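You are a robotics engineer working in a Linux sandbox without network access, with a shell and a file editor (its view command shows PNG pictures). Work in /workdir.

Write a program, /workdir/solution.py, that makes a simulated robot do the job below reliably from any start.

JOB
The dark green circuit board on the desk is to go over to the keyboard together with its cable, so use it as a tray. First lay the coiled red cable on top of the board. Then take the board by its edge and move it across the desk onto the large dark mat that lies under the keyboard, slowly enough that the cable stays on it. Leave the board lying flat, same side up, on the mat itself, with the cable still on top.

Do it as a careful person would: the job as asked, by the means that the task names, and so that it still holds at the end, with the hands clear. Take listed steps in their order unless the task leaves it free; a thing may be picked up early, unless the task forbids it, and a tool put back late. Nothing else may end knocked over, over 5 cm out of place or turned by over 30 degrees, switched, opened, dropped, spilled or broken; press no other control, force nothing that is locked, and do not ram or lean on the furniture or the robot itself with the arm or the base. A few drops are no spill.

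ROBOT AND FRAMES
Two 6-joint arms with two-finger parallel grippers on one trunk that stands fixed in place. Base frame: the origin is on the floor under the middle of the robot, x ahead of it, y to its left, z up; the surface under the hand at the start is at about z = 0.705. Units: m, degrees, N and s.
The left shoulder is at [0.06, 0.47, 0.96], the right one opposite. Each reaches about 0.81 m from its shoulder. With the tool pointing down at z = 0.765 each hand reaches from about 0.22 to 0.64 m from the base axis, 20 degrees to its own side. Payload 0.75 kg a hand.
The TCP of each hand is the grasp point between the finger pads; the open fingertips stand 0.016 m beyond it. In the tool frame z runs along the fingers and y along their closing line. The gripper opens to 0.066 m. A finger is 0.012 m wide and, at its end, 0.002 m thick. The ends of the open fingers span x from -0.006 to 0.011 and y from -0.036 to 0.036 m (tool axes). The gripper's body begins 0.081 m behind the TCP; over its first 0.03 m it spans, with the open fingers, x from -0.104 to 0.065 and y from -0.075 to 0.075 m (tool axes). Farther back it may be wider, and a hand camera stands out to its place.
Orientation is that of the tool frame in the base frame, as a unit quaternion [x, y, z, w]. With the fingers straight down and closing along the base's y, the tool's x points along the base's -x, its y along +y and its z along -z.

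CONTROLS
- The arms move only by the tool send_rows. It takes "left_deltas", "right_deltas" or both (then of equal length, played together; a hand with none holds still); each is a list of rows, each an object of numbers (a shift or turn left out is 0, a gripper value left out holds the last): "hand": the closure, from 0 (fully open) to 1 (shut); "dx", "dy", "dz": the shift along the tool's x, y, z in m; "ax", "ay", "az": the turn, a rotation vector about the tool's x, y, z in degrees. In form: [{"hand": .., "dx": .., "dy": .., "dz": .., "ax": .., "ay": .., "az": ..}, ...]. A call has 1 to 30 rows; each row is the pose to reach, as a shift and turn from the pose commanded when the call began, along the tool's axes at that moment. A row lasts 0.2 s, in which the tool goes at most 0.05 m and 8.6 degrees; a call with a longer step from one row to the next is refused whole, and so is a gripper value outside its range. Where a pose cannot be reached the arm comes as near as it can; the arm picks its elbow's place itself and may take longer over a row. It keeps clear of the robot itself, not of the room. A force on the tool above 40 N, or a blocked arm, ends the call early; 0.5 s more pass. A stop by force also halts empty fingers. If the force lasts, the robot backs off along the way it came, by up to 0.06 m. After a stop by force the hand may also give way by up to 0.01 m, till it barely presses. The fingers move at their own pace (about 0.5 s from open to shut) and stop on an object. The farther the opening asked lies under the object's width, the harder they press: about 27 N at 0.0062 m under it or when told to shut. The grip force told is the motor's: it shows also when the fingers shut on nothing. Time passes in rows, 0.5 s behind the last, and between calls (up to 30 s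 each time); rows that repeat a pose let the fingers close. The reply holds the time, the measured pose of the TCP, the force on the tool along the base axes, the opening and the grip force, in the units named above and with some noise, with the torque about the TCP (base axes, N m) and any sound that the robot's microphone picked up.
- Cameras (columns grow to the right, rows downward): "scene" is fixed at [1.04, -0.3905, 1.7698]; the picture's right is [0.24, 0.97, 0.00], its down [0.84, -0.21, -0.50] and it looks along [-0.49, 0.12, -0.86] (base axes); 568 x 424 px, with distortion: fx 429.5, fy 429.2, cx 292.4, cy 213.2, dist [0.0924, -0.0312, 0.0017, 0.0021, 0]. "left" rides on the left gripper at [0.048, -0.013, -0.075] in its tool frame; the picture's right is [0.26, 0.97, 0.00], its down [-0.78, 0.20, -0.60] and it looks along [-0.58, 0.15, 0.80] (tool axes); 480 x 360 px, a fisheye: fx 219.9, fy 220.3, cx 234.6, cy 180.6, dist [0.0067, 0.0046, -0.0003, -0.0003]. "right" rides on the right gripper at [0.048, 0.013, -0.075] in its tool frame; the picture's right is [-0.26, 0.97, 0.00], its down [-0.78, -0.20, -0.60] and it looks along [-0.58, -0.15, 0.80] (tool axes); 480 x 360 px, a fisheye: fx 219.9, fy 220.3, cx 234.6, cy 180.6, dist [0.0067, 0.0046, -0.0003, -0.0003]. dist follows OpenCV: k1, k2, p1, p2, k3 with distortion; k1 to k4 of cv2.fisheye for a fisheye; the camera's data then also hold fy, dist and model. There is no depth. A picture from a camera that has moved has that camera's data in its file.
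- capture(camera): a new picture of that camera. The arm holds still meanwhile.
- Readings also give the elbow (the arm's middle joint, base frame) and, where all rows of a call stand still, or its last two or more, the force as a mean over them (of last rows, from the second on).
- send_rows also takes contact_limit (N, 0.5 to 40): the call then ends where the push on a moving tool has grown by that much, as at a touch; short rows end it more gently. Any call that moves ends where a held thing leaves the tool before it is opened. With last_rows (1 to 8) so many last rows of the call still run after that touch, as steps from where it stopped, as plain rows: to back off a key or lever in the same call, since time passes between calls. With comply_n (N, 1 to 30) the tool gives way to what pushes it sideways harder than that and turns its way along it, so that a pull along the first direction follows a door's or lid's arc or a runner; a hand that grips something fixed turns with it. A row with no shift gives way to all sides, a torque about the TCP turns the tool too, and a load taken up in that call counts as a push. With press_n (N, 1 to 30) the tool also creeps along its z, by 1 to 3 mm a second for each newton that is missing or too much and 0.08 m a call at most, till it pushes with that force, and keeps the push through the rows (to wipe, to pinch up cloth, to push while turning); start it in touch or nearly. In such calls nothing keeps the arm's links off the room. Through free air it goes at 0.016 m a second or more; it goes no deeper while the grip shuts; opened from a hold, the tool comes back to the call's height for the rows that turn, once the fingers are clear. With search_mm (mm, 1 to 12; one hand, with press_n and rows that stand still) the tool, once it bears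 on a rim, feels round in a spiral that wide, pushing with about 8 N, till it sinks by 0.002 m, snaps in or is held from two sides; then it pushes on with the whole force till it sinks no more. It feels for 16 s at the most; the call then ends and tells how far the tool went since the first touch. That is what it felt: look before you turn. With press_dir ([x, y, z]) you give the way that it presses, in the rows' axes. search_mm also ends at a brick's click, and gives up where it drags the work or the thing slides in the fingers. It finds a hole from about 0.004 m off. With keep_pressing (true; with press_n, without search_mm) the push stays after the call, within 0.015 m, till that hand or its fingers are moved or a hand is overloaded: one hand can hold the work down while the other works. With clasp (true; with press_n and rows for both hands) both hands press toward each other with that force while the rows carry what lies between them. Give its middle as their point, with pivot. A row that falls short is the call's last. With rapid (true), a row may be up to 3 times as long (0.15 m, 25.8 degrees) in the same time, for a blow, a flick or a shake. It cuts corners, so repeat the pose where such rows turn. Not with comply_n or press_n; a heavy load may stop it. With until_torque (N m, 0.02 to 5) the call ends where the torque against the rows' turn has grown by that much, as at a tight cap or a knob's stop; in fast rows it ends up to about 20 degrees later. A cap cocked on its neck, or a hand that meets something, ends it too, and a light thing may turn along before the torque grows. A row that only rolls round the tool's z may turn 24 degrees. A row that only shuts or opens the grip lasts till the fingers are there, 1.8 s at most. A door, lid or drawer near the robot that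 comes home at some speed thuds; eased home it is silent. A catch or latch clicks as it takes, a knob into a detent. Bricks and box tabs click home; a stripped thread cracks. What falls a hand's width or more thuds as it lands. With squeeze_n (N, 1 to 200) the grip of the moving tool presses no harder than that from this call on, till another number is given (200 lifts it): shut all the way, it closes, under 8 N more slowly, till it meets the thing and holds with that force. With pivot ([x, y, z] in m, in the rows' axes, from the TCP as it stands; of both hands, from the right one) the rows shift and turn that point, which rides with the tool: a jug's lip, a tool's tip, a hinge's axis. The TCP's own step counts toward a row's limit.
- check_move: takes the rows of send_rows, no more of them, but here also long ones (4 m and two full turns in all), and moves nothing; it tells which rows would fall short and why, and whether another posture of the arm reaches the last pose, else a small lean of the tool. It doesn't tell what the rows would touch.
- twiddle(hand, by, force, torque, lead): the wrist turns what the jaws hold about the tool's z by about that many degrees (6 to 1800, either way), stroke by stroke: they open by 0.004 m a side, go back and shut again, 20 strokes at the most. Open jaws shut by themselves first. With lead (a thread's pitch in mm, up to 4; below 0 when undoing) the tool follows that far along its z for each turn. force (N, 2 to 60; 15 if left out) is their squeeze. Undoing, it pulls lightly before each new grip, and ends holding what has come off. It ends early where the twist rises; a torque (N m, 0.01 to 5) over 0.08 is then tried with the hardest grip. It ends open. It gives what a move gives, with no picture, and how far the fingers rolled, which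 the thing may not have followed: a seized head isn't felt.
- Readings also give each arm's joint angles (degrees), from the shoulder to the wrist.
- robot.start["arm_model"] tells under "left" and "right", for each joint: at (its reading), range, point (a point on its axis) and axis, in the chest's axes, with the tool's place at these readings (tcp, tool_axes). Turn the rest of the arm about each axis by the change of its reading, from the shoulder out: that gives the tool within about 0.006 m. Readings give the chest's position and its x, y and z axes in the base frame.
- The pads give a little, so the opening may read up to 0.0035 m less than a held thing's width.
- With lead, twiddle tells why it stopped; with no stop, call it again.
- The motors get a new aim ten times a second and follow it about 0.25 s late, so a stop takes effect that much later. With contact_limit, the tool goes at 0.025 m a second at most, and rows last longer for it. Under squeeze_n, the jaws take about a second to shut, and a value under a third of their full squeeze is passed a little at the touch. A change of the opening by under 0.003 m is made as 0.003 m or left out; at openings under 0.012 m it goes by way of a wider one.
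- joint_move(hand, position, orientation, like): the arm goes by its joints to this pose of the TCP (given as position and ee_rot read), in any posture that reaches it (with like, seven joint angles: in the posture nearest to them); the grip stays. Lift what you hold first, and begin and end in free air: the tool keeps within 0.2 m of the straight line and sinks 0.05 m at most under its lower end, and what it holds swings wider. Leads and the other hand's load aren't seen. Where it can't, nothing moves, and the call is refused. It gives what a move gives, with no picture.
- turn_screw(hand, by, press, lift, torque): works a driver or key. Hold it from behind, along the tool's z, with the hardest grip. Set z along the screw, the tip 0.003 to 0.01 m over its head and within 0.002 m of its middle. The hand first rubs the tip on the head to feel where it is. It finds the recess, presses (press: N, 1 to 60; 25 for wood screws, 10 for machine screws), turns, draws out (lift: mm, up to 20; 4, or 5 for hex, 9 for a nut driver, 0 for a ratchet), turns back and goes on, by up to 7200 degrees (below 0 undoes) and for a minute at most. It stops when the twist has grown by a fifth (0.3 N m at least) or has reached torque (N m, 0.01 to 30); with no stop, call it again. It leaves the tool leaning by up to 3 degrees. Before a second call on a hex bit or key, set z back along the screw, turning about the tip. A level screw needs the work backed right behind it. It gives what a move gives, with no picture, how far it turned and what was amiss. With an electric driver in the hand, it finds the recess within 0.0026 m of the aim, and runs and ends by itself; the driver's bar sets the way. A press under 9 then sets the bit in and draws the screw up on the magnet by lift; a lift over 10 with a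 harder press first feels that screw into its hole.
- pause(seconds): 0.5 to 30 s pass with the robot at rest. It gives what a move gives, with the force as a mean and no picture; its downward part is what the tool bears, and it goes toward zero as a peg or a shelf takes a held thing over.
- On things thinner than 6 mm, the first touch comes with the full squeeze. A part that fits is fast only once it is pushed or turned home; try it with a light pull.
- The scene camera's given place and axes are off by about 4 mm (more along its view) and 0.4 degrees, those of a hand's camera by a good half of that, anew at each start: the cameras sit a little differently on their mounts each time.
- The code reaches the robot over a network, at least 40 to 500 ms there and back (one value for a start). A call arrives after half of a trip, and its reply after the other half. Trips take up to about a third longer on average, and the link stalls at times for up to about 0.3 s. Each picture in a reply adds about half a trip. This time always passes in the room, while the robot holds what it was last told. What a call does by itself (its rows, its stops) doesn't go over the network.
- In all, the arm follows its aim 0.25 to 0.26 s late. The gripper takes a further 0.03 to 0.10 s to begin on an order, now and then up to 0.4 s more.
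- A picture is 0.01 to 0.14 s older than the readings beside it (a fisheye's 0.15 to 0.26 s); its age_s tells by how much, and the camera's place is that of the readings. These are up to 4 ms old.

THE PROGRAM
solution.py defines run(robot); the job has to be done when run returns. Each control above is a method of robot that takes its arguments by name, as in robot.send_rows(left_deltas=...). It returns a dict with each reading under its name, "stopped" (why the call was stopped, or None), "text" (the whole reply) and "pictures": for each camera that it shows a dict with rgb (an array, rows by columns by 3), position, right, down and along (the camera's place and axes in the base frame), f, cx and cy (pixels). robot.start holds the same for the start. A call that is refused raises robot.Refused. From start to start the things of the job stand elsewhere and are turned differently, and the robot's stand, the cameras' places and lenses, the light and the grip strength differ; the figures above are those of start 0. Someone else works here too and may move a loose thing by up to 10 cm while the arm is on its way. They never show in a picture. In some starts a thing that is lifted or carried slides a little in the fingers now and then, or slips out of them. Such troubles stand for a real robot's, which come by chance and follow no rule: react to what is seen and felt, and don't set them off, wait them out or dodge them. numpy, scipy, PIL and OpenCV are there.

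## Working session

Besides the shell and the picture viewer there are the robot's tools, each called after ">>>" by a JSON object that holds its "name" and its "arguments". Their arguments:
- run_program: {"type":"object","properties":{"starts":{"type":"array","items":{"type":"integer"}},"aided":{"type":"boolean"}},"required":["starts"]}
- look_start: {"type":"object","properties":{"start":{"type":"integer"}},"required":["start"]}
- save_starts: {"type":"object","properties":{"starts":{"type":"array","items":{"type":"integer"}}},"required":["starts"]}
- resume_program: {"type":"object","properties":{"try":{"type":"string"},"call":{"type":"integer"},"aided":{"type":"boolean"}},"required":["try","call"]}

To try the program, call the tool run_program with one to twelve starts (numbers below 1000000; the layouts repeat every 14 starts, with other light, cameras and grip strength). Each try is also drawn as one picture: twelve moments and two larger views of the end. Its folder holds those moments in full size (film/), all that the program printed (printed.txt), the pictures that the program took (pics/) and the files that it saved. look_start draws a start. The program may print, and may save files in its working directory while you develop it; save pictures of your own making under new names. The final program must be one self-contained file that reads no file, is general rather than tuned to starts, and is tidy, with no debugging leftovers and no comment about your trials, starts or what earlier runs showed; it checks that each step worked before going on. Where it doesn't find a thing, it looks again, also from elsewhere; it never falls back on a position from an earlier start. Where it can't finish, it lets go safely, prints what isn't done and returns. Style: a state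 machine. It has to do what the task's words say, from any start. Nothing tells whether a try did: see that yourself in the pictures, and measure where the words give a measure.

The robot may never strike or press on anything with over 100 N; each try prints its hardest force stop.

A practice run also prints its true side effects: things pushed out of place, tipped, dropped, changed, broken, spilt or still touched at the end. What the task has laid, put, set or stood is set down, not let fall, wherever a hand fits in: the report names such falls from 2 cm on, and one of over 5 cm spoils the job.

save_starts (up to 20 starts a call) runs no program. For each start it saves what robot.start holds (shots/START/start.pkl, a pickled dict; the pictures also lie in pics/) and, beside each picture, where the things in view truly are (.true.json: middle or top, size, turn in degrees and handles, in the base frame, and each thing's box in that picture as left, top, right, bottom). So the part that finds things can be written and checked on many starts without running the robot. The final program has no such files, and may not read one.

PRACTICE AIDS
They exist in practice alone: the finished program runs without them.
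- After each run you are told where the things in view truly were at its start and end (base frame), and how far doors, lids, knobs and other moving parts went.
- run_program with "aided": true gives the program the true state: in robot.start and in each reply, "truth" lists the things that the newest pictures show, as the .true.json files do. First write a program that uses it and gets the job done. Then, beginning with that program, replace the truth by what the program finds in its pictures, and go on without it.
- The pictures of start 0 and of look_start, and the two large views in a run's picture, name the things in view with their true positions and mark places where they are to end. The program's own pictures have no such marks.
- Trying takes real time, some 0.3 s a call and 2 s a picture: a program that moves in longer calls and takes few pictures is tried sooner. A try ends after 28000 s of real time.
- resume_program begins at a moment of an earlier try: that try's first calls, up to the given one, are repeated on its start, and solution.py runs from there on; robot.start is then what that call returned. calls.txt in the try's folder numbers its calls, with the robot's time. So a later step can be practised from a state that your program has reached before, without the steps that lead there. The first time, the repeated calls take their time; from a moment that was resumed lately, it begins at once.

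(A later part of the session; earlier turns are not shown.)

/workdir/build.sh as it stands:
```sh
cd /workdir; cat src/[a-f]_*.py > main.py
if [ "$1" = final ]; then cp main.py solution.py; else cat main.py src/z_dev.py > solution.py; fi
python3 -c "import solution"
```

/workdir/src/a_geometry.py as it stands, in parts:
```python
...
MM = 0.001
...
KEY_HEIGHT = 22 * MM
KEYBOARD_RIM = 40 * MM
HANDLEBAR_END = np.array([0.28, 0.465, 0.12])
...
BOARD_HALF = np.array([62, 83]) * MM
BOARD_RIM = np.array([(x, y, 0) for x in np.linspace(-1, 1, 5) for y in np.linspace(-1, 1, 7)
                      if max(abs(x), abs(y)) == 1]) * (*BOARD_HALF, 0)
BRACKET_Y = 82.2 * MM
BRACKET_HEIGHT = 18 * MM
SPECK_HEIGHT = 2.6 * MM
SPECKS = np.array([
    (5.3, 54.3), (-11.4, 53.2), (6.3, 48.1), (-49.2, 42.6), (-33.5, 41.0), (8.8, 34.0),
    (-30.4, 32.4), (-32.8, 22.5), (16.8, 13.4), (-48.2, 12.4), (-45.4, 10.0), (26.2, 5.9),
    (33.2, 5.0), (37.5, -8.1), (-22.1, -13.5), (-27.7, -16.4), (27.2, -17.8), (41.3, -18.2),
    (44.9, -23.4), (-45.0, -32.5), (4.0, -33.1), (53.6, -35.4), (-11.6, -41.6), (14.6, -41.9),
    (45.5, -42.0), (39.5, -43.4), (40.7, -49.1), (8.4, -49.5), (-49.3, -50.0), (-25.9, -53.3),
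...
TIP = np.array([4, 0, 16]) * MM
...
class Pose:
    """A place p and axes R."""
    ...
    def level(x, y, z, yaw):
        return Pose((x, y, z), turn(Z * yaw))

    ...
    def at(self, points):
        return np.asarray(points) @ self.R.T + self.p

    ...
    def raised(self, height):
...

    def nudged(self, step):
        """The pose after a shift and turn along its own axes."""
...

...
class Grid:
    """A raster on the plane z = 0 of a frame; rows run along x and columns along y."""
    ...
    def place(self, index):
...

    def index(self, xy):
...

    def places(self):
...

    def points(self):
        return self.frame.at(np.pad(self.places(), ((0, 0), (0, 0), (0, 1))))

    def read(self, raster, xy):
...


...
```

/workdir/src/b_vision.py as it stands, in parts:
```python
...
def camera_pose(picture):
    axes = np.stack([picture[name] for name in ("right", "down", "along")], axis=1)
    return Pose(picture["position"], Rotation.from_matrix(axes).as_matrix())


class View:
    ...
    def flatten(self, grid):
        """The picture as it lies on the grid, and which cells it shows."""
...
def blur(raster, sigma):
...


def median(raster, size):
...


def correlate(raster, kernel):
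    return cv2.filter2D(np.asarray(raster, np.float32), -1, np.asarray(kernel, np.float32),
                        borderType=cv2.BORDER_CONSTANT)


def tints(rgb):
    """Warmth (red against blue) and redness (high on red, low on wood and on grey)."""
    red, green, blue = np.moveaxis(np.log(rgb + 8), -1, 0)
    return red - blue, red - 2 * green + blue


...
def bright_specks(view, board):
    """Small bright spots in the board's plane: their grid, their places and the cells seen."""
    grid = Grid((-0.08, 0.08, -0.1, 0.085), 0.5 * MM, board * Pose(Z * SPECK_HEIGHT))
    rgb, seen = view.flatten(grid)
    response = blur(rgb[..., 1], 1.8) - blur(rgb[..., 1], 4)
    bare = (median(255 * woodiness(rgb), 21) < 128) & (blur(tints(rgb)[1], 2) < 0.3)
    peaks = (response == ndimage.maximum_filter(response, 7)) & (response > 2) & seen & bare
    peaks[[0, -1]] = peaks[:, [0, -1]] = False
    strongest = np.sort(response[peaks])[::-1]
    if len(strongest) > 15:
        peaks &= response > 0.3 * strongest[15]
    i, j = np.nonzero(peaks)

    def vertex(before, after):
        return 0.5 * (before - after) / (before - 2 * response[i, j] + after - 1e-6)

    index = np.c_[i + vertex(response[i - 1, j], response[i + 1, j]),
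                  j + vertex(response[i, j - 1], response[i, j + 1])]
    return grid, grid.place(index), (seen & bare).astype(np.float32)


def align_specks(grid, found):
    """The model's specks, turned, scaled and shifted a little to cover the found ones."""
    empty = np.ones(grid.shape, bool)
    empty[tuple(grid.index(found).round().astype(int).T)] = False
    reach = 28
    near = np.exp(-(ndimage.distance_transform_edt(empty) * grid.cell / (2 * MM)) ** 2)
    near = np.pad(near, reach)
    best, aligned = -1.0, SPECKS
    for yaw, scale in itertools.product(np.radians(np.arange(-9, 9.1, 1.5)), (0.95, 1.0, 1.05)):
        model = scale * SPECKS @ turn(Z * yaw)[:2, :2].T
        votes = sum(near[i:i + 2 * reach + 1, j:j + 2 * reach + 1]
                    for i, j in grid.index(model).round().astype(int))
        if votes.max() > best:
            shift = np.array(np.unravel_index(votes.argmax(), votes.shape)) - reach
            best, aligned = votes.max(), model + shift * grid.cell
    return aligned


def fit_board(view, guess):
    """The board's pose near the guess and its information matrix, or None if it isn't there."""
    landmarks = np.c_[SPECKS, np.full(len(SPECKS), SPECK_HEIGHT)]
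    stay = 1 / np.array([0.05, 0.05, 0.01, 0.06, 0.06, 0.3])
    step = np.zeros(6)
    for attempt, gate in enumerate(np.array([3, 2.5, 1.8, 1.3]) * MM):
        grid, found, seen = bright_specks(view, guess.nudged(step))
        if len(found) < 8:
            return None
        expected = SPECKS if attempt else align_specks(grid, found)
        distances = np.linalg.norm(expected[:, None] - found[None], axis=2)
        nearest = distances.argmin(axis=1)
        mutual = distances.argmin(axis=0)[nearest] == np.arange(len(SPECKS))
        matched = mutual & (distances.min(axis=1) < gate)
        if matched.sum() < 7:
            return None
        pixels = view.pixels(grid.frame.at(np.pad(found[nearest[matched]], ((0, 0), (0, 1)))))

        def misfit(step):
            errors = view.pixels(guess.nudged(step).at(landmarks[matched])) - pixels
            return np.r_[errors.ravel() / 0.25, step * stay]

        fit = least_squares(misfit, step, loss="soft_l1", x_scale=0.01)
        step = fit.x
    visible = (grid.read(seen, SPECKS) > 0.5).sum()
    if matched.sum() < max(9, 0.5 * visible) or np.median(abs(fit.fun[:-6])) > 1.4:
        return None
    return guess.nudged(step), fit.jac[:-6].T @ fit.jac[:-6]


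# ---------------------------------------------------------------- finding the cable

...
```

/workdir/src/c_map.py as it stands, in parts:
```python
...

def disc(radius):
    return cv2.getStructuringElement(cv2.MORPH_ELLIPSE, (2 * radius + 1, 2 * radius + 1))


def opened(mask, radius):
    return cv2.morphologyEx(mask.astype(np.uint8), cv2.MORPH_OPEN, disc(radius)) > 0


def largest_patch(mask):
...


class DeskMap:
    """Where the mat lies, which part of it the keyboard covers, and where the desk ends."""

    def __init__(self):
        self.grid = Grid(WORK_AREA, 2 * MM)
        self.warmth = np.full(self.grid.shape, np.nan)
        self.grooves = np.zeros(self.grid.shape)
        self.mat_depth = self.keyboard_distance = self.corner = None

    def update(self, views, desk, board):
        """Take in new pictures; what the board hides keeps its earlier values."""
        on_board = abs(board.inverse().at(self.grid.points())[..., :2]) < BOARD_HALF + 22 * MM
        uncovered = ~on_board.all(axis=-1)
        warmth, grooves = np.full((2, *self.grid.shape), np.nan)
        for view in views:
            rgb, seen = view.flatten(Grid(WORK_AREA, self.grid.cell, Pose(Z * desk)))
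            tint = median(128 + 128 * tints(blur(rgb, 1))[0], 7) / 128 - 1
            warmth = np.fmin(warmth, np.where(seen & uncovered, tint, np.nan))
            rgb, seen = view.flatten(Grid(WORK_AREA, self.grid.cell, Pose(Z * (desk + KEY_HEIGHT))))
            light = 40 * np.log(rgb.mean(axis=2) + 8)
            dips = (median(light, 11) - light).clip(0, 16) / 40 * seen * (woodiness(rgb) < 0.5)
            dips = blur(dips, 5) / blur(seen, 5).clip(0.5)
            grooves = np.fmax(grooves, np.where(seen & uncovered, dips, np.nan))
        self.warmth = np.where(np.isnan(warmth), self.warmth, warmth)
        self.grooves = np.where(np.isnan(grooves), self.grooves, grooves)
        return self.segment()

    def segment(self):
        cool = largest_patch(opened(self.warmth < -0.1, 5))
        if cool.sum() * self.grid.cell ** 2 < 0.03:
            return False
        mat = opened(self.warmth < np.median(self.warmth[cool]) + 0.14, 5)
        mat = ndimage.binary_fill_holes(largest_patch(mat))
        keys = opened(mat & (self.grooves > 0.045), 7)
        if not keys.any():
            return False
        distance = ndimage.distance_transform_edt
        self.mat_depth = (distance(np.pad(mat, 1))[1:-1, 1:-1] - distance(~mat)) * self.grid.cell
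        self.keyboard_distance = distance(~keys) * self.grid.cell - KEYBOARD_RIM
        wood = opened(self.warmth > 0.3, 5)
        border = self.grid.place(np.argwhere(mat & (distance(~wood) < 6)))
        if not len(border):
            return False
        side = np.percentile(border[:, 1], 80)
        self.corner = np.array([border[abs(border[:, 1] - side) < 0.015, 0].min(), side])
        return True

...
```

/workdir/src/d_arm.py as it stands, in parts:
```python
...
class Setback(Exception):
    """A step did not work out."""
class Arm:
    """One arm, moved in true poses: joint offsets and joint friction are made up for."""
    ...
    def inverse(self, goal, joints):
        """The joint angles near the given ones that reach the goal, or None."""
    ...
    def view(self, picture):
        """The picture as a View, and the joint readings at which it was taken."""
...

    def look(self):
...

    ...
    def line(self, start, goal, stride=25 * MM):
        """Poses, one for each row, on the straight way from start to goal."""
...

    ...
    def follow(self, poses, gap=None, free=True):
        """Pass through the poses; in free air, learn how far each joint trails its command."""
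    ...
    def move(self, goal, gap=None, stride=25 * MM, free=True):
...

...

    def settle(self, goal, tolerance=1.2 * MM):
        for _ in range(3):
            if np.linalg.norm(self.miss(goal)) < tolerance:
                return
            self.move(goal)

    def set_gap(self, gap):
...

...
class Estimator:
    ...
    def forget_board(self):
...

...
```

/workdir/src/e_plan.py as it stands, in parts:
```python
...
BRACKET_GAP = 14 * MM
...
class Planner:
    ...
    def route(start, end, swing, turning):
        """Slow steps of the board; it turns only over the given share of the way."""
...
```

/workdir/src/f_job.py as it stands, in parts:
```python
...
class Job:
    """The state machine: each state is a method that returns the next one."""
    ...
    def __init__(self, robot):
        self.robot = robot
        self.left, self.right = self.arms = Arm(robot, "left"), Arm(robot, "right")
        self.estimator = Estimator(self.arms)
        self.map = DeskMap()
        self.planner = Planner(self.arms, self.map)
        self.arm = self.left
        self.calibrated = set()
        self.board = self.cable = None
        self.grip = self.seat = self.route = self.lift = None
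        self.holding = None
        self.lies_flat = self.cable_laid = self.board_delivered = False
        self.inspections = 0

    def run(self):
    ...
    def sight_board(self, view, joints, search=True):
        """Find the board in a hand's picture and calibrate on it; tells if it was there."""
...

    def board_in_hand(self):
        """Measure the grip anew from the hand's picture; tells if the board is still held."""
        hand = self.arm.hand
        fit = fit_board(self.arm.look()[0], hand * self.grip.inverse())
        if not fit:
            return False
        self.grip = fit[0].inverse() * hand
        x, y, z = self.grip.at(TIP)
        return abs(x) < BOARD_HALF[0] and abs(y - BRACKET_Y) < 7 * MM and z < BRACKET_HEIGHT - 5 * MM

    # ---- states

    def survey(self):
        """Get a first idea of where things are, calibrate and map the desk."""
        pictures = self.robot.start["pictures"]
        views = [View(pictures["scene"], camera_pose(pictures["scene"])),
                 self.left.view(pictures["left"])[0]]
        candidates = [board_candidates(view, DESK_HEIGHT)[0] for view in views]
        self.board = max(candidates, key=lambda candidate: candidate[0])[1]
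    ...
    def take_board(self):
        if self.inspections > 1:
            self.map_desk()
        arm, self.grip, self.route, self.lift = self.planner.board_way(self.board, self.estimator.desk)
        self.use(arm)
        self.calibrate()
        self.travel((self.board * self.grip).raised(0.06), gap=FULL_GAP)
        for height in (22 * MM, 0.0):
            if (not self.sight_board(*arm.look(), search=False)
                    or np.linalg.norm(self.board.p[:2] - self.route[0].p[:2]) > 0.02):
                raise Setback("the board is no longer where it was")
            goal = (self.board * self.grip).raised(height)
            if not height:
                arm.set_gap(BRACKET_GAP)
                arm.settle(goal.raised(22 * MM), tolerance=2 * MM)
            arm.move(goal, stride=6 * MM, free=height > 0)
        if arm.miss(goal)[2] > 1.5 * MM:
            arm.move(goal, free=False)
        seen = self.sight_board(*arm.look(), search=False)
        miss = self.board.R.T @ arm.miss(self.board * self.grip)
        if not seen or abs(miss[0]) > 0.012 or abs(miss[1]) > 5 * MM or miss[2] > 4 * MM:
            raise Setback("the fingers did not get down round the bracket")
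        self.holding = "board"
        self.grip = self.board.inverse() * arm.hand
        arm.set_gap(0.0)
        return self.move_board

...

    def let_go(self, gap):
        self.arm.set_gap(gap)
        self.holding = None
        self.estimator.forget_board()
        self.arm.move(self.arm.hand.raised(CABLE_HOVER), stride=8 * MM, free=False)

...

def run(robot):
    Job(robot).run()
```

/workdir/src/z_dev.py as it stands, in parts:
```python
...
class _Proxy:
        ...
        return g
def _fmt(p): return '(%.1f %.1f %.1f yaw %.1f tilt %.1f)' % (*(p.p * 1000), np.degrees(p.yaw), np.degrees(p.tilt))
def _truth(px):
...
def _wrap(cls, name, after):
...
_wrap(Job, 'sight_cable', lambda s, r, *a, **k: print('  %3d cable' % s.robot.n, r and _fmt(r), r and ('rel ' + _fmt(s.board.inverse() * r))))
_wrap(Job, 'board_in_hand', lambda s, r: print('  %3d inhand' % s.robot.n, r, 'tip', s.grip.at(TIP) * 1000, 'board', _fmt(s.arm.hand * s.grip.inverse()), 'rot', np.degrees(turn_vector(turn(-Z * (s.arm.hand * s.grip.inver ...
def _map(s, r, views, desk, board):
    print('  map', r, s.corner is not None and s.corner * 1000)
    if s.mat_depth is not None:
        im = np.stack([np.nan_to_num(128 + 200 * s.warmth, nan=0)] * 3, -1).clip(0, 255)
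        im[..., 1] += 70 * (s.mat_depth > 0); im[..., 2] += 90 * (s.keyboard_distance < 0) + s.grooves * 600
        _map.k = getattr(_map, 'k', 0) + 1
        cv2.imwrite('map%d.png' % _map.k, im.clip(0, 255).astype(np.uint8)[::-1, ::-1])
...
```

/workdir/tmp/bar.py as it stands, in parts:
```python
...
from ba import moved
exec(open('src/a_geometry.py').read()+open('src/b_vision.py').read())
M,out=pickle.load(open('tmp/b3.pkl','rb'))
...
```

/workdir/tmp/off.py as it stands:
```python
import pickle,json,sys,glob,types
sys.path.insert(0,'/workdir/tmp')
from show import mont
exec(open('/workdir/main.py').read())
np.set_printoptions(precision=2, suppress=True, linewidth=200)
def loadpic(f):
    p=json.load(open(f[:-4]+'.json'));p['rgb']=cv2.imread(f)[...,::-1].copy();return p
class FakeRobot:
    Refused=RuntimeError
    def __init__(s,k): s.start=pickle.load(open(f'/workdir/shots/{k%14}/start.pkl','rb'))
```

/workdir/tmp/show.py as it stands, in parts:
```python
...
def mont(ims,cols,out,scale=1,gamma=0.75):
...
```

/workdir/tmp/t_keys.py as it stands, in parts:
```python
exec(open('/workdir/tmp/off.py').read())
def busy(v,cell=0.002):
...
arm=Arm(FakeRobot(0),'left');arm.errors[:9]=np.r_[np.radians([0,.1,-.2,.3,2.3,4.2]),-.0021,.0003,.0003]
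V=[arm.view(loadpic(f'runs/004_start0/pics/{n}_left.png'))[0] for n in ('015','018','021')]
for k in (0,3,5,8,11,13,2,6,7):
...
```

View /workdir/tmp/z.png

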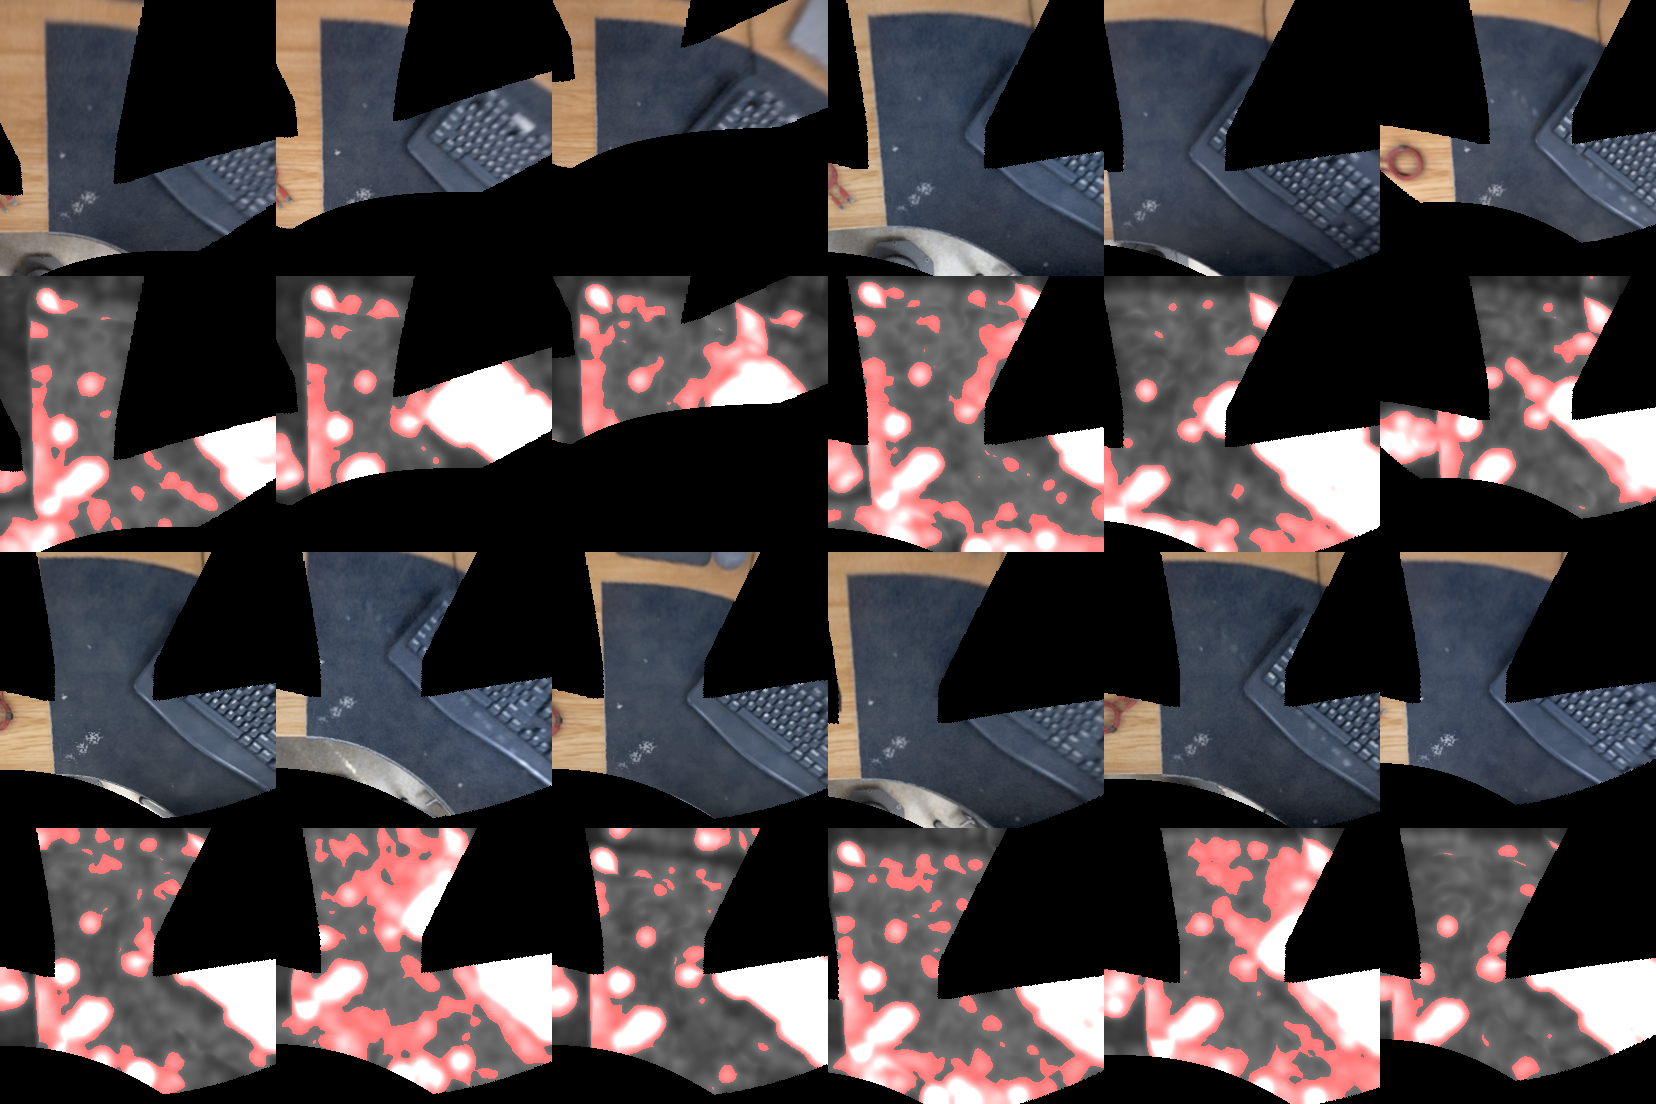

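```bash
cd /workdir; python3 - <<'E'
import re
p='src/c_map.py';s=open(p).read()
old=s[s.index("            light = 40 * np.log(rgb.mean"):s.index("        self.warmth = np.where(np.isnan(warmth)")]
s=s.replace(old,"""            pattern = np.fmax(pattern, np.where(seen & uncovered, chequering(rgb, seen), np.nan))
""")
s=s.replace("self.grooves = np.where(np.isnan(grooves), self.grooves, grooves)","self.pattern = np.where(np.isnan(pattern), self.pattern, pattern)")
s=s.replace("self.grooves = np.zeros","self.pattern = np.zeros").replace("warmth, grooves = np.full","warmth, pattern = np.full")
s=s.replace("""        keys = opened(mat & (self.grooves > 0.045), 7)
        if not keys.any():
            return False
""","""        keys = largest_patch(opened(mat & (self.pattern > 0.038), 7))
        if keys.sum() * self.grid.cell ** 2 < 0.006:
            return False
        keys |= np.roll(keys, -int(PALM_REST / self.grid.cell), axis=0)
""")
s=s.replace('''class DeskMap:''','''def chequering(rgb, seen):
    """How much the brightness changes in two directions at once, as it does over keys."""
    dx, dy = np.gradient(blur(np.log(rgb.mean(axis=2) + 8), 1))
    dx, dy = np.array([dx, dy]) * cv2.erode(seen.astype(np.uint8), disc(2))
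    xx, xy, yy = (blur(term, 5) / blur(seen, 5).clip(0.5) for term in (dx * dx, dx * dy, dy * dy))
    return np.sqrt(((xx + yy) / 2 - np.hypot((xx - yy) / 2, xy)).clip(0))


class DeskMap:''')
s=s.replace('''def disc(radius):
    return cv2.getStructuringElement(cv2.MORPH_ELLIPSE, (2 * radius + 1, 2 * radius + 1))


''','')
open(p,'w').write(s)

p='src/a_geometry.py';s=open(p).read()
s=s.replace("KEYBOARD_RIM = 40 * MM","KEYBOARD_RIM, PALM_REST = 24 * MM, 30 * MM")
open(p,'w').write(s)

p='src/b_vision.py';s=open(p).read()
s=s.replace('''def correlate(raster, kernel):''','''def disc(radius):
    return cv2.getStructuringElement(cv2.MORPH_ELLIPSE, (2 * radius + 1, 2 * radius + 1))


def correlate(raster, kernel):''')
old=s[s.index("def fit_board(view, guess):"):s.index("# ---------------------------------------------------------------- finding the cable")]
new='''def fit_pose(view, guess, landmarks, pixels):
    """The pose near the guess that puts the landmarks on the pixels: (pose, misfit, information)."""
    stay = 1 / np.array([0.05, 0.05, 0.01, 0.06, 0.06, 0.3])

    def misfit(step):
        errors = view.pixels(guess.nudged(step).at(landmarks)) - pixels
        return np.r_[errors.ravel() / 0.25, step * stay]

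    fit = least_squares(misfit, np.zeros(6), loss="soft_l1", x_scale=0.01)
    return guess.nudged(fit.x), np.median(abs(fit.fun[:-6])), fit.jac[:-6].T @ fit.jac[:-6]


def fit_board(view, board):
    """The board's pose near the given one and its information matrix, or None."""
    landmarks = np.c_[SPECKS, np.full(len(SPECKS), SPECK_HEIGHT)]
    for attempt, gate in enumerate(np.array([3, 2.5, 1.8, 1.3]) * MM):
        grid, found, seen = bright_specks(view, board)
        if len(found) < 8:
            return None
        expected = SPECKS if attempt else align_specks(grid, found)
        distances = np.linalg.norm(expected[:, None] - found[None], axis=2)
        nearest = distances.argmin(axis=1)
        mutual = distances.argmin(axis=0)[nearest] == np.arange(len(SPECKS))
        matched = mutual & (distances.min(axis=1) < gate)
        if matched.sum() < 7:
            return None
        pixels = view.pixels(grid.points(found[nearest[matched]]))
        board, misfit, information = fit_pose(view, board, landmarks[matched], pixels)
    visible = (grid.read(seen, SPECKS) > 0.5).sum()
    if matched.sum() < max(9, 0.5 * visible) or misfit > 1.4:
        return None
    return board, information


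class BoardFace:
    """The board's face as one picture showed it, to follow it where few landmarks show."""

    PATCH, REACH = 12, 18

    def __init__(self, view, board):
        grid, self.detail, seen = self.fine_detail(view, board)
        x, y = np.moveaxis(grid.places(), -1, 0)
        seen &= (abs(x) < BOARD_HALF[0] - 2 * MM) & (-BOARD_HALF[1] < y) & (y < BRACKET_Y)
        whole = cv2.erode(seen.astype(np.uint8), disc(self.PATCH - 3))
        corners = cv2.goodFeaturesToTrack(self.detail, 70, 0.01, 9, mask=whole, blockSize=9)
        self.corners = [] if corners is None else corners[:, 0, ::-1].astype(int)

    @staticmethod
    def fine_detail(view, board):
        grid = Grid((-0.08, 0.08, -0.1, 0.1), 0.5 * MM, board * Pose(Z * SPECK_HEIGHT))
        rgb, seen = view.flatten(grid)
        seen &= blur(tints(rgb)[1], 2) < 0.3
        light = np.log(rgb[..., 1] + 8) * seen
        detail = blur(light, 1) / blur(seen, 1).clip(0.01) - blur(light, 6) / blur(seen, 6).clip(0.01)
        return grid, detail * seen, seen

    def matches(self, detail):
        """Pairs of cells: where a patch of the face lay, and where it lies in the detail."""
        size, reach = self.PATCH, self.PATCH + self.REACH
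        for i, j in self.corners:
            score = cv2.matchTemplate(detail[i - reach:i + reach + 1, j - reach:j + reach + 1],
                                      self.detail[i - size:i + size + 1, j - size:j + size + 1],
                                      cv2.TM_CCOEFF_NORMED)
            peak = np.array(np.unravel_index(score.argmax(), score.shape))
            if score.max() > 0.6 and abs(peak - self.REACH).max() < self.REACH:
                yield (i, j), summits(score, peak[None])[0] + (i, j) - self.REACH

    def track(self, view, board):
        """The board's pose near the given one, or None."""
        for _ in range(3):
            grid, detail, _ = self.fine_detail(view, board)
            pairs = grid.place(np.reshape(list(self.matches(detail)), (-1, 2, 2)))
            if len(pairs) < 7:
                return None
            _, agree = cv2.estimateAffine2D(pairs[:, 0] / MM, pairs[:, 1] / MM,
                                            ransacReprojThreshold=0.8)
            before, after = pairs[agree.ravel() > 0].transpose(1, 0, 2)
            if len(before) < max(7, 0.4 * len(pairs)):
                return None
            landmarks = np.c_[before, np.full(len(before), SPECK_HEIGHT)]
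            board, misfit, _ = fit_pose(view, board, landmarks, view.pixels(grid.points(after)))
        return board if misfit < 2.5 else None


'''
s=s.replace(old,new)
old=s[s.index("    i, j = np.nonzero(peaks)\n"):s.index("def align_specks")]
s=s.replace(old,'''    return grid, grid.place(summits(response, np.argwhere(peaks))), (seen & bare).astype(np.float32)


''')
s=s.replace('''def tints(rgb):''','''def summits(raster, peaks):
    """The places of a raster's peaks to a fraction of a cell."""
    def beside(shift):
        return np.transpose([raster[tuple((peaks + shift * axis).T)] for axis in np.eye(2, dtype=int)])

    return peaks + 0.5 * (beside(-1) - beside(1)) / (beside(-1) - 2 * beside(0) + beside(1) - 1e-6)


def tints(rgb):''')
open(p,'w').write(s)

p='src/a_geometry.py';s=open(p).read()
s=s.replace('''    def points(self):
        return self.frame.at(np.pad(self.places(), ((0, 0), (0, 0), (0, 1))))
''','''    def points(self, xy=None):
        """Places on the grid, or else all of its cells, as points in the base frame."""
        xy = self.places() if xy is None else xy
        return xy @ self.frame.R[:, :2].T + self.frame.p
''')
open(p,'w').write(s)
p='src/z_dev.py';s=open(p).read()
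s=s.replace("s.grooves * 600","s.pattern * 600")
open(p,'w').write(s)
E
sh build.sh
cat > tmp/t_track.py <<'E'
exec(open('/workdir/tmp/off.py').read())
import time
arm=Arm(FakeRobot(0),'left');arm.errors[:9]=np.r_[np.radians([0,.2,-.5,.3,2.5,4.2]),-.002,.0002,.0001]
def V(n,gap):
    arm.gap=gap;return arm.view(loadpic(f'runs/004_start0/pics/{n}_left.png'))[0]
fm=lambda p:'(%.1f %.1f %.1f yaw %.1f tilt %.1f)' % (*(p.p * 1000), np.degrees(p.yaw), np.degrees(p.tilt))
b0=Pose.level(.4231,.2415,.7067,np.radians(-76.1))
for a,b in (('085','092'),('082','092'),('112','116'),('133','136')):
    pass
import os
names=sorted(os.path.basename(f)[:3] for f in glob.glob('runs/004_start0/pics/*_left.png'))
zs={n:loadpic(f'runs/004_start0/pics/{n}_left.png')['position'][2] for n in names}
low=[i for i,n in enumerate(names) if int(n)>90 and zs[n]<0.81]
ims=[]
for i in low[:5]:
    va=V(names[i-1],.066);vb=V(names[i],.014)
    fa=fit_board(va,b0);print(names[i-1],fm(fa[0]))
    t=time.time();F=BoardFace(va,fa[0])
    for d in ([0,0,0,0,0,0],[.004,-.004,.004,.05,-.05,.05],[0,0,-.006,-.1,0,0]):
        r=F.track(vb,fa[0].nudged(np.array(d)));print('  ',names[i],r and fm(r),len(F.corners))
    print(time.time()-t)
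    g,det,seen=F.fine_detail(vb,fa[0]);M=list(F.matches(det))
    A=np.repeat((128+300*F.detail).clip(0,255).astype(np.uint8)[...,None],3,2);B=np.repeat((128+300*det).clip(0,255).astype(np.uint8)[...,None],3,2)
    for c in F.corners: cv2.circle(A,(int(c[1]),int(c[0])),2,(0,0,255),-1)
    for c,e in M: cv2.line(B,(int(c[1]),int(c[0])),(int(e[1]),int(e[0])),(0,0,255),2)
    ims+=[A,B]
mont(ims[:6],2,'tmp/z.png',gamma=1,scale=1.3)
E
python3 tmp/t_track.py
```

```text
085 (422.4 241.6 706.5 yaw -76.2 tilt 1.4)
   092 (422.6 241.8 707.1 yaw -76.2 tilt 2.5) 66
   092 (422.6 241.7 707.2 yaw -76.2 tilt 2.4) 66
   092 (422.6 241.8 707.0 yaw -76.2 tilt 2.5) 66
0.3732428550720215
109 (422.6 242.0 705.9 yaw -76.5 tilt 3.6)
   112 (422.6 242.0 705.9 yaw -76.6 tilt 4.2) 67
   112 (422.6 242.0 705.9 yaw -76.6 tilt 4.2) 67
   112 (422.5 242.1 705.9 yaw -76.7 tilt 5.0) 67
0.3786280155181885
129 (422.6 241.7 706.7 yaw -76.2 tilt 0.9)
   133 (422.7 241.7 706.9 yaw -76.3 tilt 1.9) 55
   133 (422.7 241.7 707.0 yaw -76.3 tilt 1.7) 55
   133 (422.7 241.7 706.9 yaw -76.3 tilt 1.9) 55
0.33274364471435547
149 (422.7 241.6 707.0 yaw -76.0 tilt 0.2)
   152 (422.8 241.6 707.6 yaw -75.9 tilt 1.4) 66
   152 (422.8 241.6 707.6 yaw -75.9 tilt 1.4) 66
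   152 (422.8 241.6 707.6 yaw -76.0 tilt 1.4) 66
0.3384249210357666
168 (422.6 241.6 706.8 yaw -76.2 tilt 1.0)
   174 (422.8 241.9 706.8 yaw -76.2 tilt 2.0) 57
   174 (422.8 241.9 706.8 yaw -76.2 tilt 2.0) 57
   174 (422.8 241.9 706.8 yaw -76.2 tilt 2.0) 57
0.3337409496307373
```

View /workdir/tmp/z.png

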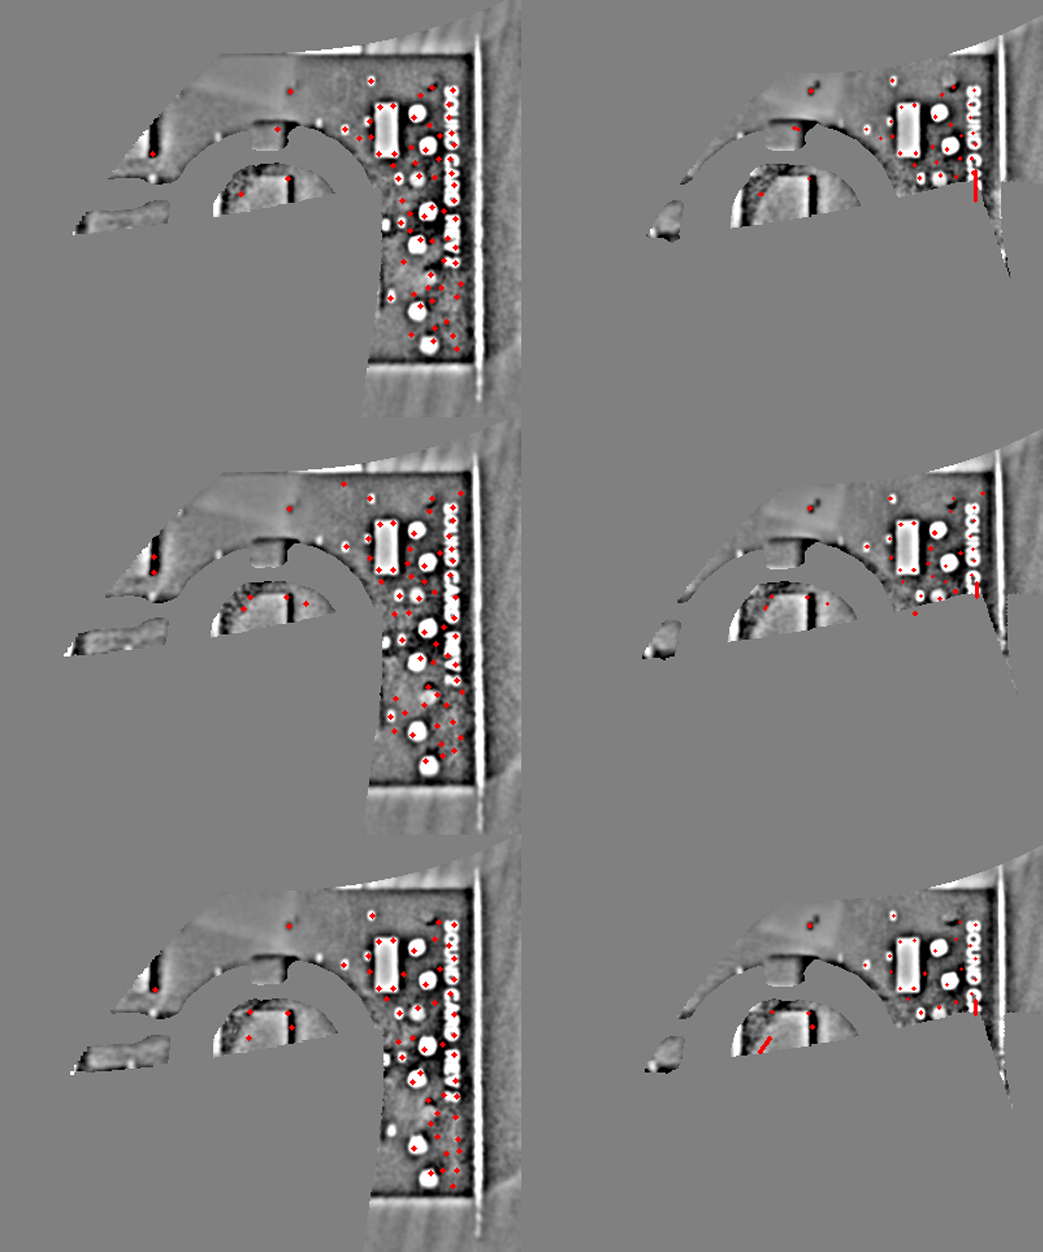

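```bash
cd /workdir; python3 - <<'E'
p='src/f_job.py';s=open(p).read()
old=s[s.index("    def board_in_hand(self):"):s.index("    # ---- states")]
new='''    def watch_board(self):
        """Make sure from close by that the board still lies where it did."""
        view = self.arm.look()[0]
        seen = self.face.track(view, self.board)
        if seen is None or np.linalg.norm(seen.at(Y * BRACKET_Y) - self.board.at(Y * BRACKET_Y)) > 6 * MM:
            raise Setback("the board is no longer where it was")
        self.board = Pose.level(*seen.p[:2], self.board.p[2], seen.yaw)
        self.face = BoardFace(view, self.board)

    def check_hold(self):
        """Measure from the hand's picture how the board now sits in the fingers."""
        hand = self.arm.hand
        seen = self.face.track(self.arm.look()[0], hand * self.grip.inverse())
        if seen is None:
            raise Setback("the board has left the hand")
        self.grip, self.board = seen.inverse() * hand, seen
        x, y, z = self.grip.at(TIP)
        if abs(x) > BOARD_HALF[0] or abs(y - BRACKET_Y) > 7 * MM or z > BRACKET_HEIGHT - 7 * MM:
            raise Setback("the board is slipping from the fingers")

    def carry(self, steps, stride=10 * MM):
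        """Take the held board through these poses."""
        hands = [step * self.grip for step in steps]
        self.arm.follow(self.arm.line(self.arm.hand, hands[0], stride) + hands[1:], free=False)
        self.check_hold()

'''
s=s.replace(old,new)
old=s[s.index("        for height in (22 * MM, 0.0):"):s.index("    def let_go(self, gap):")]
new='''        view, joints = arm.look()
        if (not self.sight_board(view, joints, search=False)
                or np.linalg.norm(self.board.p[:2] - self.route[0].p[:2]) > 0.02):
            raise Setback("the board is no longer where it was")
        self.face = BoardFace(arm.view(view.picture)[0], self.board)
        above = (self.board * self.grip).raised(22 * MM)
        arm.move(above, gap=BRACKET_GAP, stride=6 * MM)
        arm.settle(above)
        self.watch_board()
        goal = self.board * self.grip
        arm.move(goal, stride=6 * MM, free=False)
        if arm.miss(goal)[2] > 1.5 * MM:
            arm.move(goal, free=False)
        self.watch_board()
        miss = self.board.R.T @ arm.miss(self.board * self.grip)
        if abs(miss[0]) > 0.012 or abs(miss[1]) > 5 * MM or miss[2] > 4 * MM:
            raise Setback("the fingers did not get down round the bracket")
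        self.holding = "board"
        arm.set_gap(0.0)
        self.grip = self.board.inverse() * arm.hand
        self.check_hold()
        return self.move_board

    def move_board(self):
        self.estimator.forget_board()
        steps = [step.raised(self.lift) for step in self.route]
        for _ in range(3 if self.lift else 0):
            self.carry(steps[:1], stride=3 * MM)
            if self.board.at(BOARD_RIM)[:, 2].min() > steps[0].p[2] - 6 * MM:
                break
        for leg in np.array_split(steps[1:], len(steps) // 12 + 1):
            self.carry(leg)
        self.carry([self.route[-1].raised(-MM)], stride=3 * MM)
        self.board = self.route[-1]
        self.let_go(BRACKET_GAP)
        return self.inspect

'''
s=s.replace(old,new)
s=s.replace("self.grip = self.seat = self.route = self.lift = None","self.grip = self.seat = self.route = self.lift = self.face = None")
open(p,'w').write(s)
p='src/d_arm.py';s=open(p).read()
s=s.replace('''    def settle(self, goal, tolerance=1.2 * MM):
        for _ in range(3):
            if np.linalg.norm(self.miss(goal)) < tolerance:''','''    def settle(self, goal):
        for _ in range(3):
            if np.linalg.norm(self.miss(goal)[:2]) < 3 * MM:''')
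open(p,'w').write(s)
p='src/z_dev.py';s=open(p).read()
s=s.replace("_wrap(Job, 'board_in_hand', lambda s, r: print('  %3d inhand' % s.robot.n, r,","_wrap(Job, 'watch_board', lambda s, r: print('  %3d watch' % s.robot.n, _fmt(s.board)))\n_wrap(Job, 'check_hold', lambda s, r: print('  %3d inhand' % s.robot.n,")
s=s.replace("def run(robot):\n    job = Job(_Proxy(robot))","def run(robot):\n    Job.MAX_SETBACKS = 5\n    job = Job(_Proxy(robot))")
open(p,'w').write(s)
E
sh build.sh
```

```text
(no output)
```

>>> {"name": "run_program", "arguments": {"starts": [0], "aided": true}}

```text
start 0: the program ran to its end; ended at 238 s after 124 calls; force stops 0; side effects: none; picture: runs/005_start0/film.png
truly, at the start (base frame, m): coiled cable middle [0.401, 0.077, 0.712], turned -142.0 degrees; sound card middle [0.429, 0.242, 0.714], turned -76.0 degrees; desk pad middle [0.417, -0.41, 0.696], turned -90.0 degrees; control key middle [0.486, -0.269, 0.726], slid to -0.0 (shut 0.0, open 0.004); function key middle [0.469, -0.289, 0.726], slid to -0.0 (shut 0.0, open 0.004); alt key middle [0.454, -0.308, 0.726], slid to -0.0 (shut 0.0, open 0.004); shift key middle [0.496, -0.287, 0.727], slid to -0.0 (shut 0.0, open 0.004); letter z key middle [0.476, -0.311, 0.727], slid to -0.0 (shut 0.0, open 0.004); letter x key middle [0.464, -0.325, 0.727], slid to -0.0 (shut 0.0, open 0.004); caps lock key middle [0.514, -0.296, 0.728], slid to -0.0 (shut 0.0, open 0.004); letter c key middle [0.452, -0.34, 0.727], slid to -0.0 (shut 0.0, open 0.004); letter a key middle [0.497, -0.316, 0.728], slid to -0.0 (shut 0.0, open 0.004); letter s key middle [0.485, -0.33, 0.728], slid to -0.0 (shut 0.0, open 0.004); letter v key middle [0.44, -0.354, 0.727],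 slid to -0.0 (shut 0.0, open 0.004); space key middle [0.404, -0.367, 0.726], slid to -0.0 (shut 0.0, open 0.004); letter d key middle [0.472, -0.345, 0.728], slid to -0.0 (shut 0.0, open 0.004)
truly, at the end (base frame, m): coiled cable middle [0.391, -0.134, 0.718], turned -179.0 degrees; sound card middle [0.403, -0.14, 0.716], turned -90.0 degrees; desk pad middle [0.417, -0.41, 0.696], turned -90.0 degrees; second alt key middle [0.353, -0.427, 0.726], slid to -0.0 (shut 0.0, open 0.004); space key middle [0.404, -0.367, 0.726], slid to -0.0 (shut 0.0, open 0.004); comma key middle [0.391, -0.412, 0.727], slid to -0.0 (shut 0.0, open 0.004); letter m key middle [0.403, -0.398, 0.727], slid to -0.0 (shut 0.0, open 0.004); dot key middle [0.378, -0.427, 0.727], slid to -0.0 (shut 0.0, open 0.004); letter n key middle [0.415, -0.383, 0.727], slid to -0.0 (shut 0.0, open 0.004); slash key middle [0.366, -0.441, 0.727], slid to -0.0 (shut 0.0, open 0.004); menu key middle [0.338, -0.446, 0.726], slid to -0.0 (shut 0.0, open 0.004); letter k key middle [0.411, -0.417, 0.728], slid to -0.0 (shut 0.0, open 0.004); letter l key middle [0.399, -0.432, 0.728], slid to -0.0 (shut 0.0, open 0.004); letter b key middle [0.427, -0.369, 0.727], slid to -0.0 (shut 0.0, open 0.004); letter j key middle [0.423, -0.403, 0.728], slid to -0.0 (shut 0.0, open 0.004); semicolon key middle [0.387, -0.446, 0.728], slid to -0.0 (shut 0.0, open 0.004)
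truly, parts that move: control key slides from 0 (shut) to 4 (open) mm: -0 at the start, -0 to -0 on the way, -0 at the end; function key slides from 0 (shut) to 4 (open) mm: -0 at the start, -0 to -0 on the way, -0 at the end; alt key slides from 0 (shut) to 4 (open) mm: -0 at the start, -0 to -0 on the way, -0 at the end; shift key slides from 0 (shut) to 4 (open) mm: -0 at the start, -0 to -0 on the way, -0 at the end; letter z key slides from 0 (shut) to 4 (open) mm: -0 at the start, -0 to -0 on the way, -0 at the end; letter x key slides from 0 (shut) to 4 (open) mm: -0 at the start, -0 to -0 on the way, -0 at the end; caps lock key slides from 0 (shut) to 4 (open) mm: -0 at the start, -0 to -0 on the way, -0 at the end; letter c key slides from 0 (shut) to 4 (open) mm: -0 at the start, -0 to -0 on the way, -0 at the end
.72] y179 t1 z[0.709, 0.731]
  109 r to (409.3 -60.9 740.0 yaw 14.4 tilt 9.9) miss [-2.8 -1.3 -4.1] rot [-0.6  0.5 -0. ] F [13.3, 18.2, -10.8] gap 0.6
  110 inhand tip [ 0.5 82.3  3.8] board (385.2 17.6 715.3 yaw -165.6 tilt 0.3) rot [ 0.3 -0.1 -0. ]  T:coil [0.387, 0.026, 0.726] y105 t4 z[0.715, 0.737] soun [0.384, 0.013, 0.724] y-166 t1 z[0.713, 0.734]
  111 r to (453.7 -80.2 740.4 yaw 46.8 tilt 9.4) miss [-0.9  0.7 -2.4] rot [-0.1  0.   0.1] F [-17.0, -15.0, 3.6] gap 0.6
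  112 inhand tip [ 0.8 83.   4.5] board (391.4 -23.2 717.0 yaw -132.9 tilt 0.5) rot [ 0.  -0.5  0. ]  T:coil [0.385, -0.016, 0.728] y137 t4 z[0.717, 0.739] soun [0.39, -0.028, 0.725] y-134 t1 z[0.715, 0.735]
  113 r to (479.9 -82.4 741.5 yaw 79.0 tilt 9.7) miss [-1.   0.8 -2.8] rot [ 0.2  0.2 -0.1] F [-15.4, -11.1, 2.9] gap 0.6
  114 inhand tip [ 0.5 82.8  4.2] board (397.3 -65.5 718.9 yaw -101.6 tilt 2.7) rot [-0.6  2.6  0. ]  T:coil [0.385, -0.064, 0.729] y169 t3 z[0.718, 0.74] soun [0.396, -0.071, 0.727] y-102 t0 z[0.717, 0.736]
  115 r to (489.0 -134.5 741.8 yaw 90.5 tilt 7.3) miss [-3.3  1.3 -4.9] rot [-0.3  0.8 -0.1] F [20.0, 14.8, -9.8] gap 0.6
  116 inhand tip [ 0.8 82.9  3.7] board (402.7 -135.2 715.8 yaw -89.6 tilt 2.1) rot [ 0.7 -1.9 -0. ]  T:coil [0.388, -0.134, 0.728] y-180 t6 z[0.715, 0.74] soun [0.401, -0.14, 0.725] y-90 t3 z[0.713, 0.738]
  117 r to (489.6 -135.3 727.3 yaw 89.9 tilt 9.2) miss [-0.8  2.9  1. ] rot [0.4 0.1 0.4] F [-11.5, -7.6, 7.3] gap 0.6
  118 inhand tip [ 0.5 83.4  3.5] board (404.8 -134.8 707.4 yaw -89.1 tilt 1.3) rot [ 0.6 -1.1 -0. ]  T:coil [0.391, -0.134, 0.721] y-179 t4 z[0.709, 0.733] soun [0.403, -0.139, 0.718] y-90 t1 z[0.707, 0.729]
  119 gap 14.0 -> 13.7 force 0.1 hand (488.8 -133.1 727.4 yaw 90.0 tilt 9.6)
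  120 r to (488.8 -133.1 757.4 yaw 90.0 tilt 9.6) miss [-0.1  1.2 -2.2] rot [0.5 0.2 0.2] F [12.0, 8.3, -8.2] gap 13.7
== inspect call 120 t 226
  123 board True True (405.3 -135.2 707.2 yaw -89.5 tilt 0.2) desk 705.8 [-0.1 -0.3 -0.1  1.9 -1.3  2.9] [-0.7 -0.8 -0.2]  T:coil [0.391, -0.134, 0.718] y-179 t3 z[0.708, 0.729] soun [0.403, -0.14, 0.716] y-90 t0 z[0.707, 0.725]
  123 cable (412.1 -129.2 711.2 yaw -177.6 tilt 0.0) rel (-5.9 6.8 4.0 yaw -88.1 tilt 0.2)
== finish call 123 t 234
Done: the board lies on the mat with the cable on top.
end board (405.3 -135.2 707.2 yaw -89.5 tilt 0.2) margins 25 28 leads [[ 0.1 -1.4  0.1 -0.4 -0.6  0.2]
 [ 0.1  0.3  0.3  0.5  0.2  0.2]] [[ 0.3 -0.9  0.1 -0.1 -0.   0.6]
 [ 0.1  0.7  0.  -0.3  0.2  0.1]]
```

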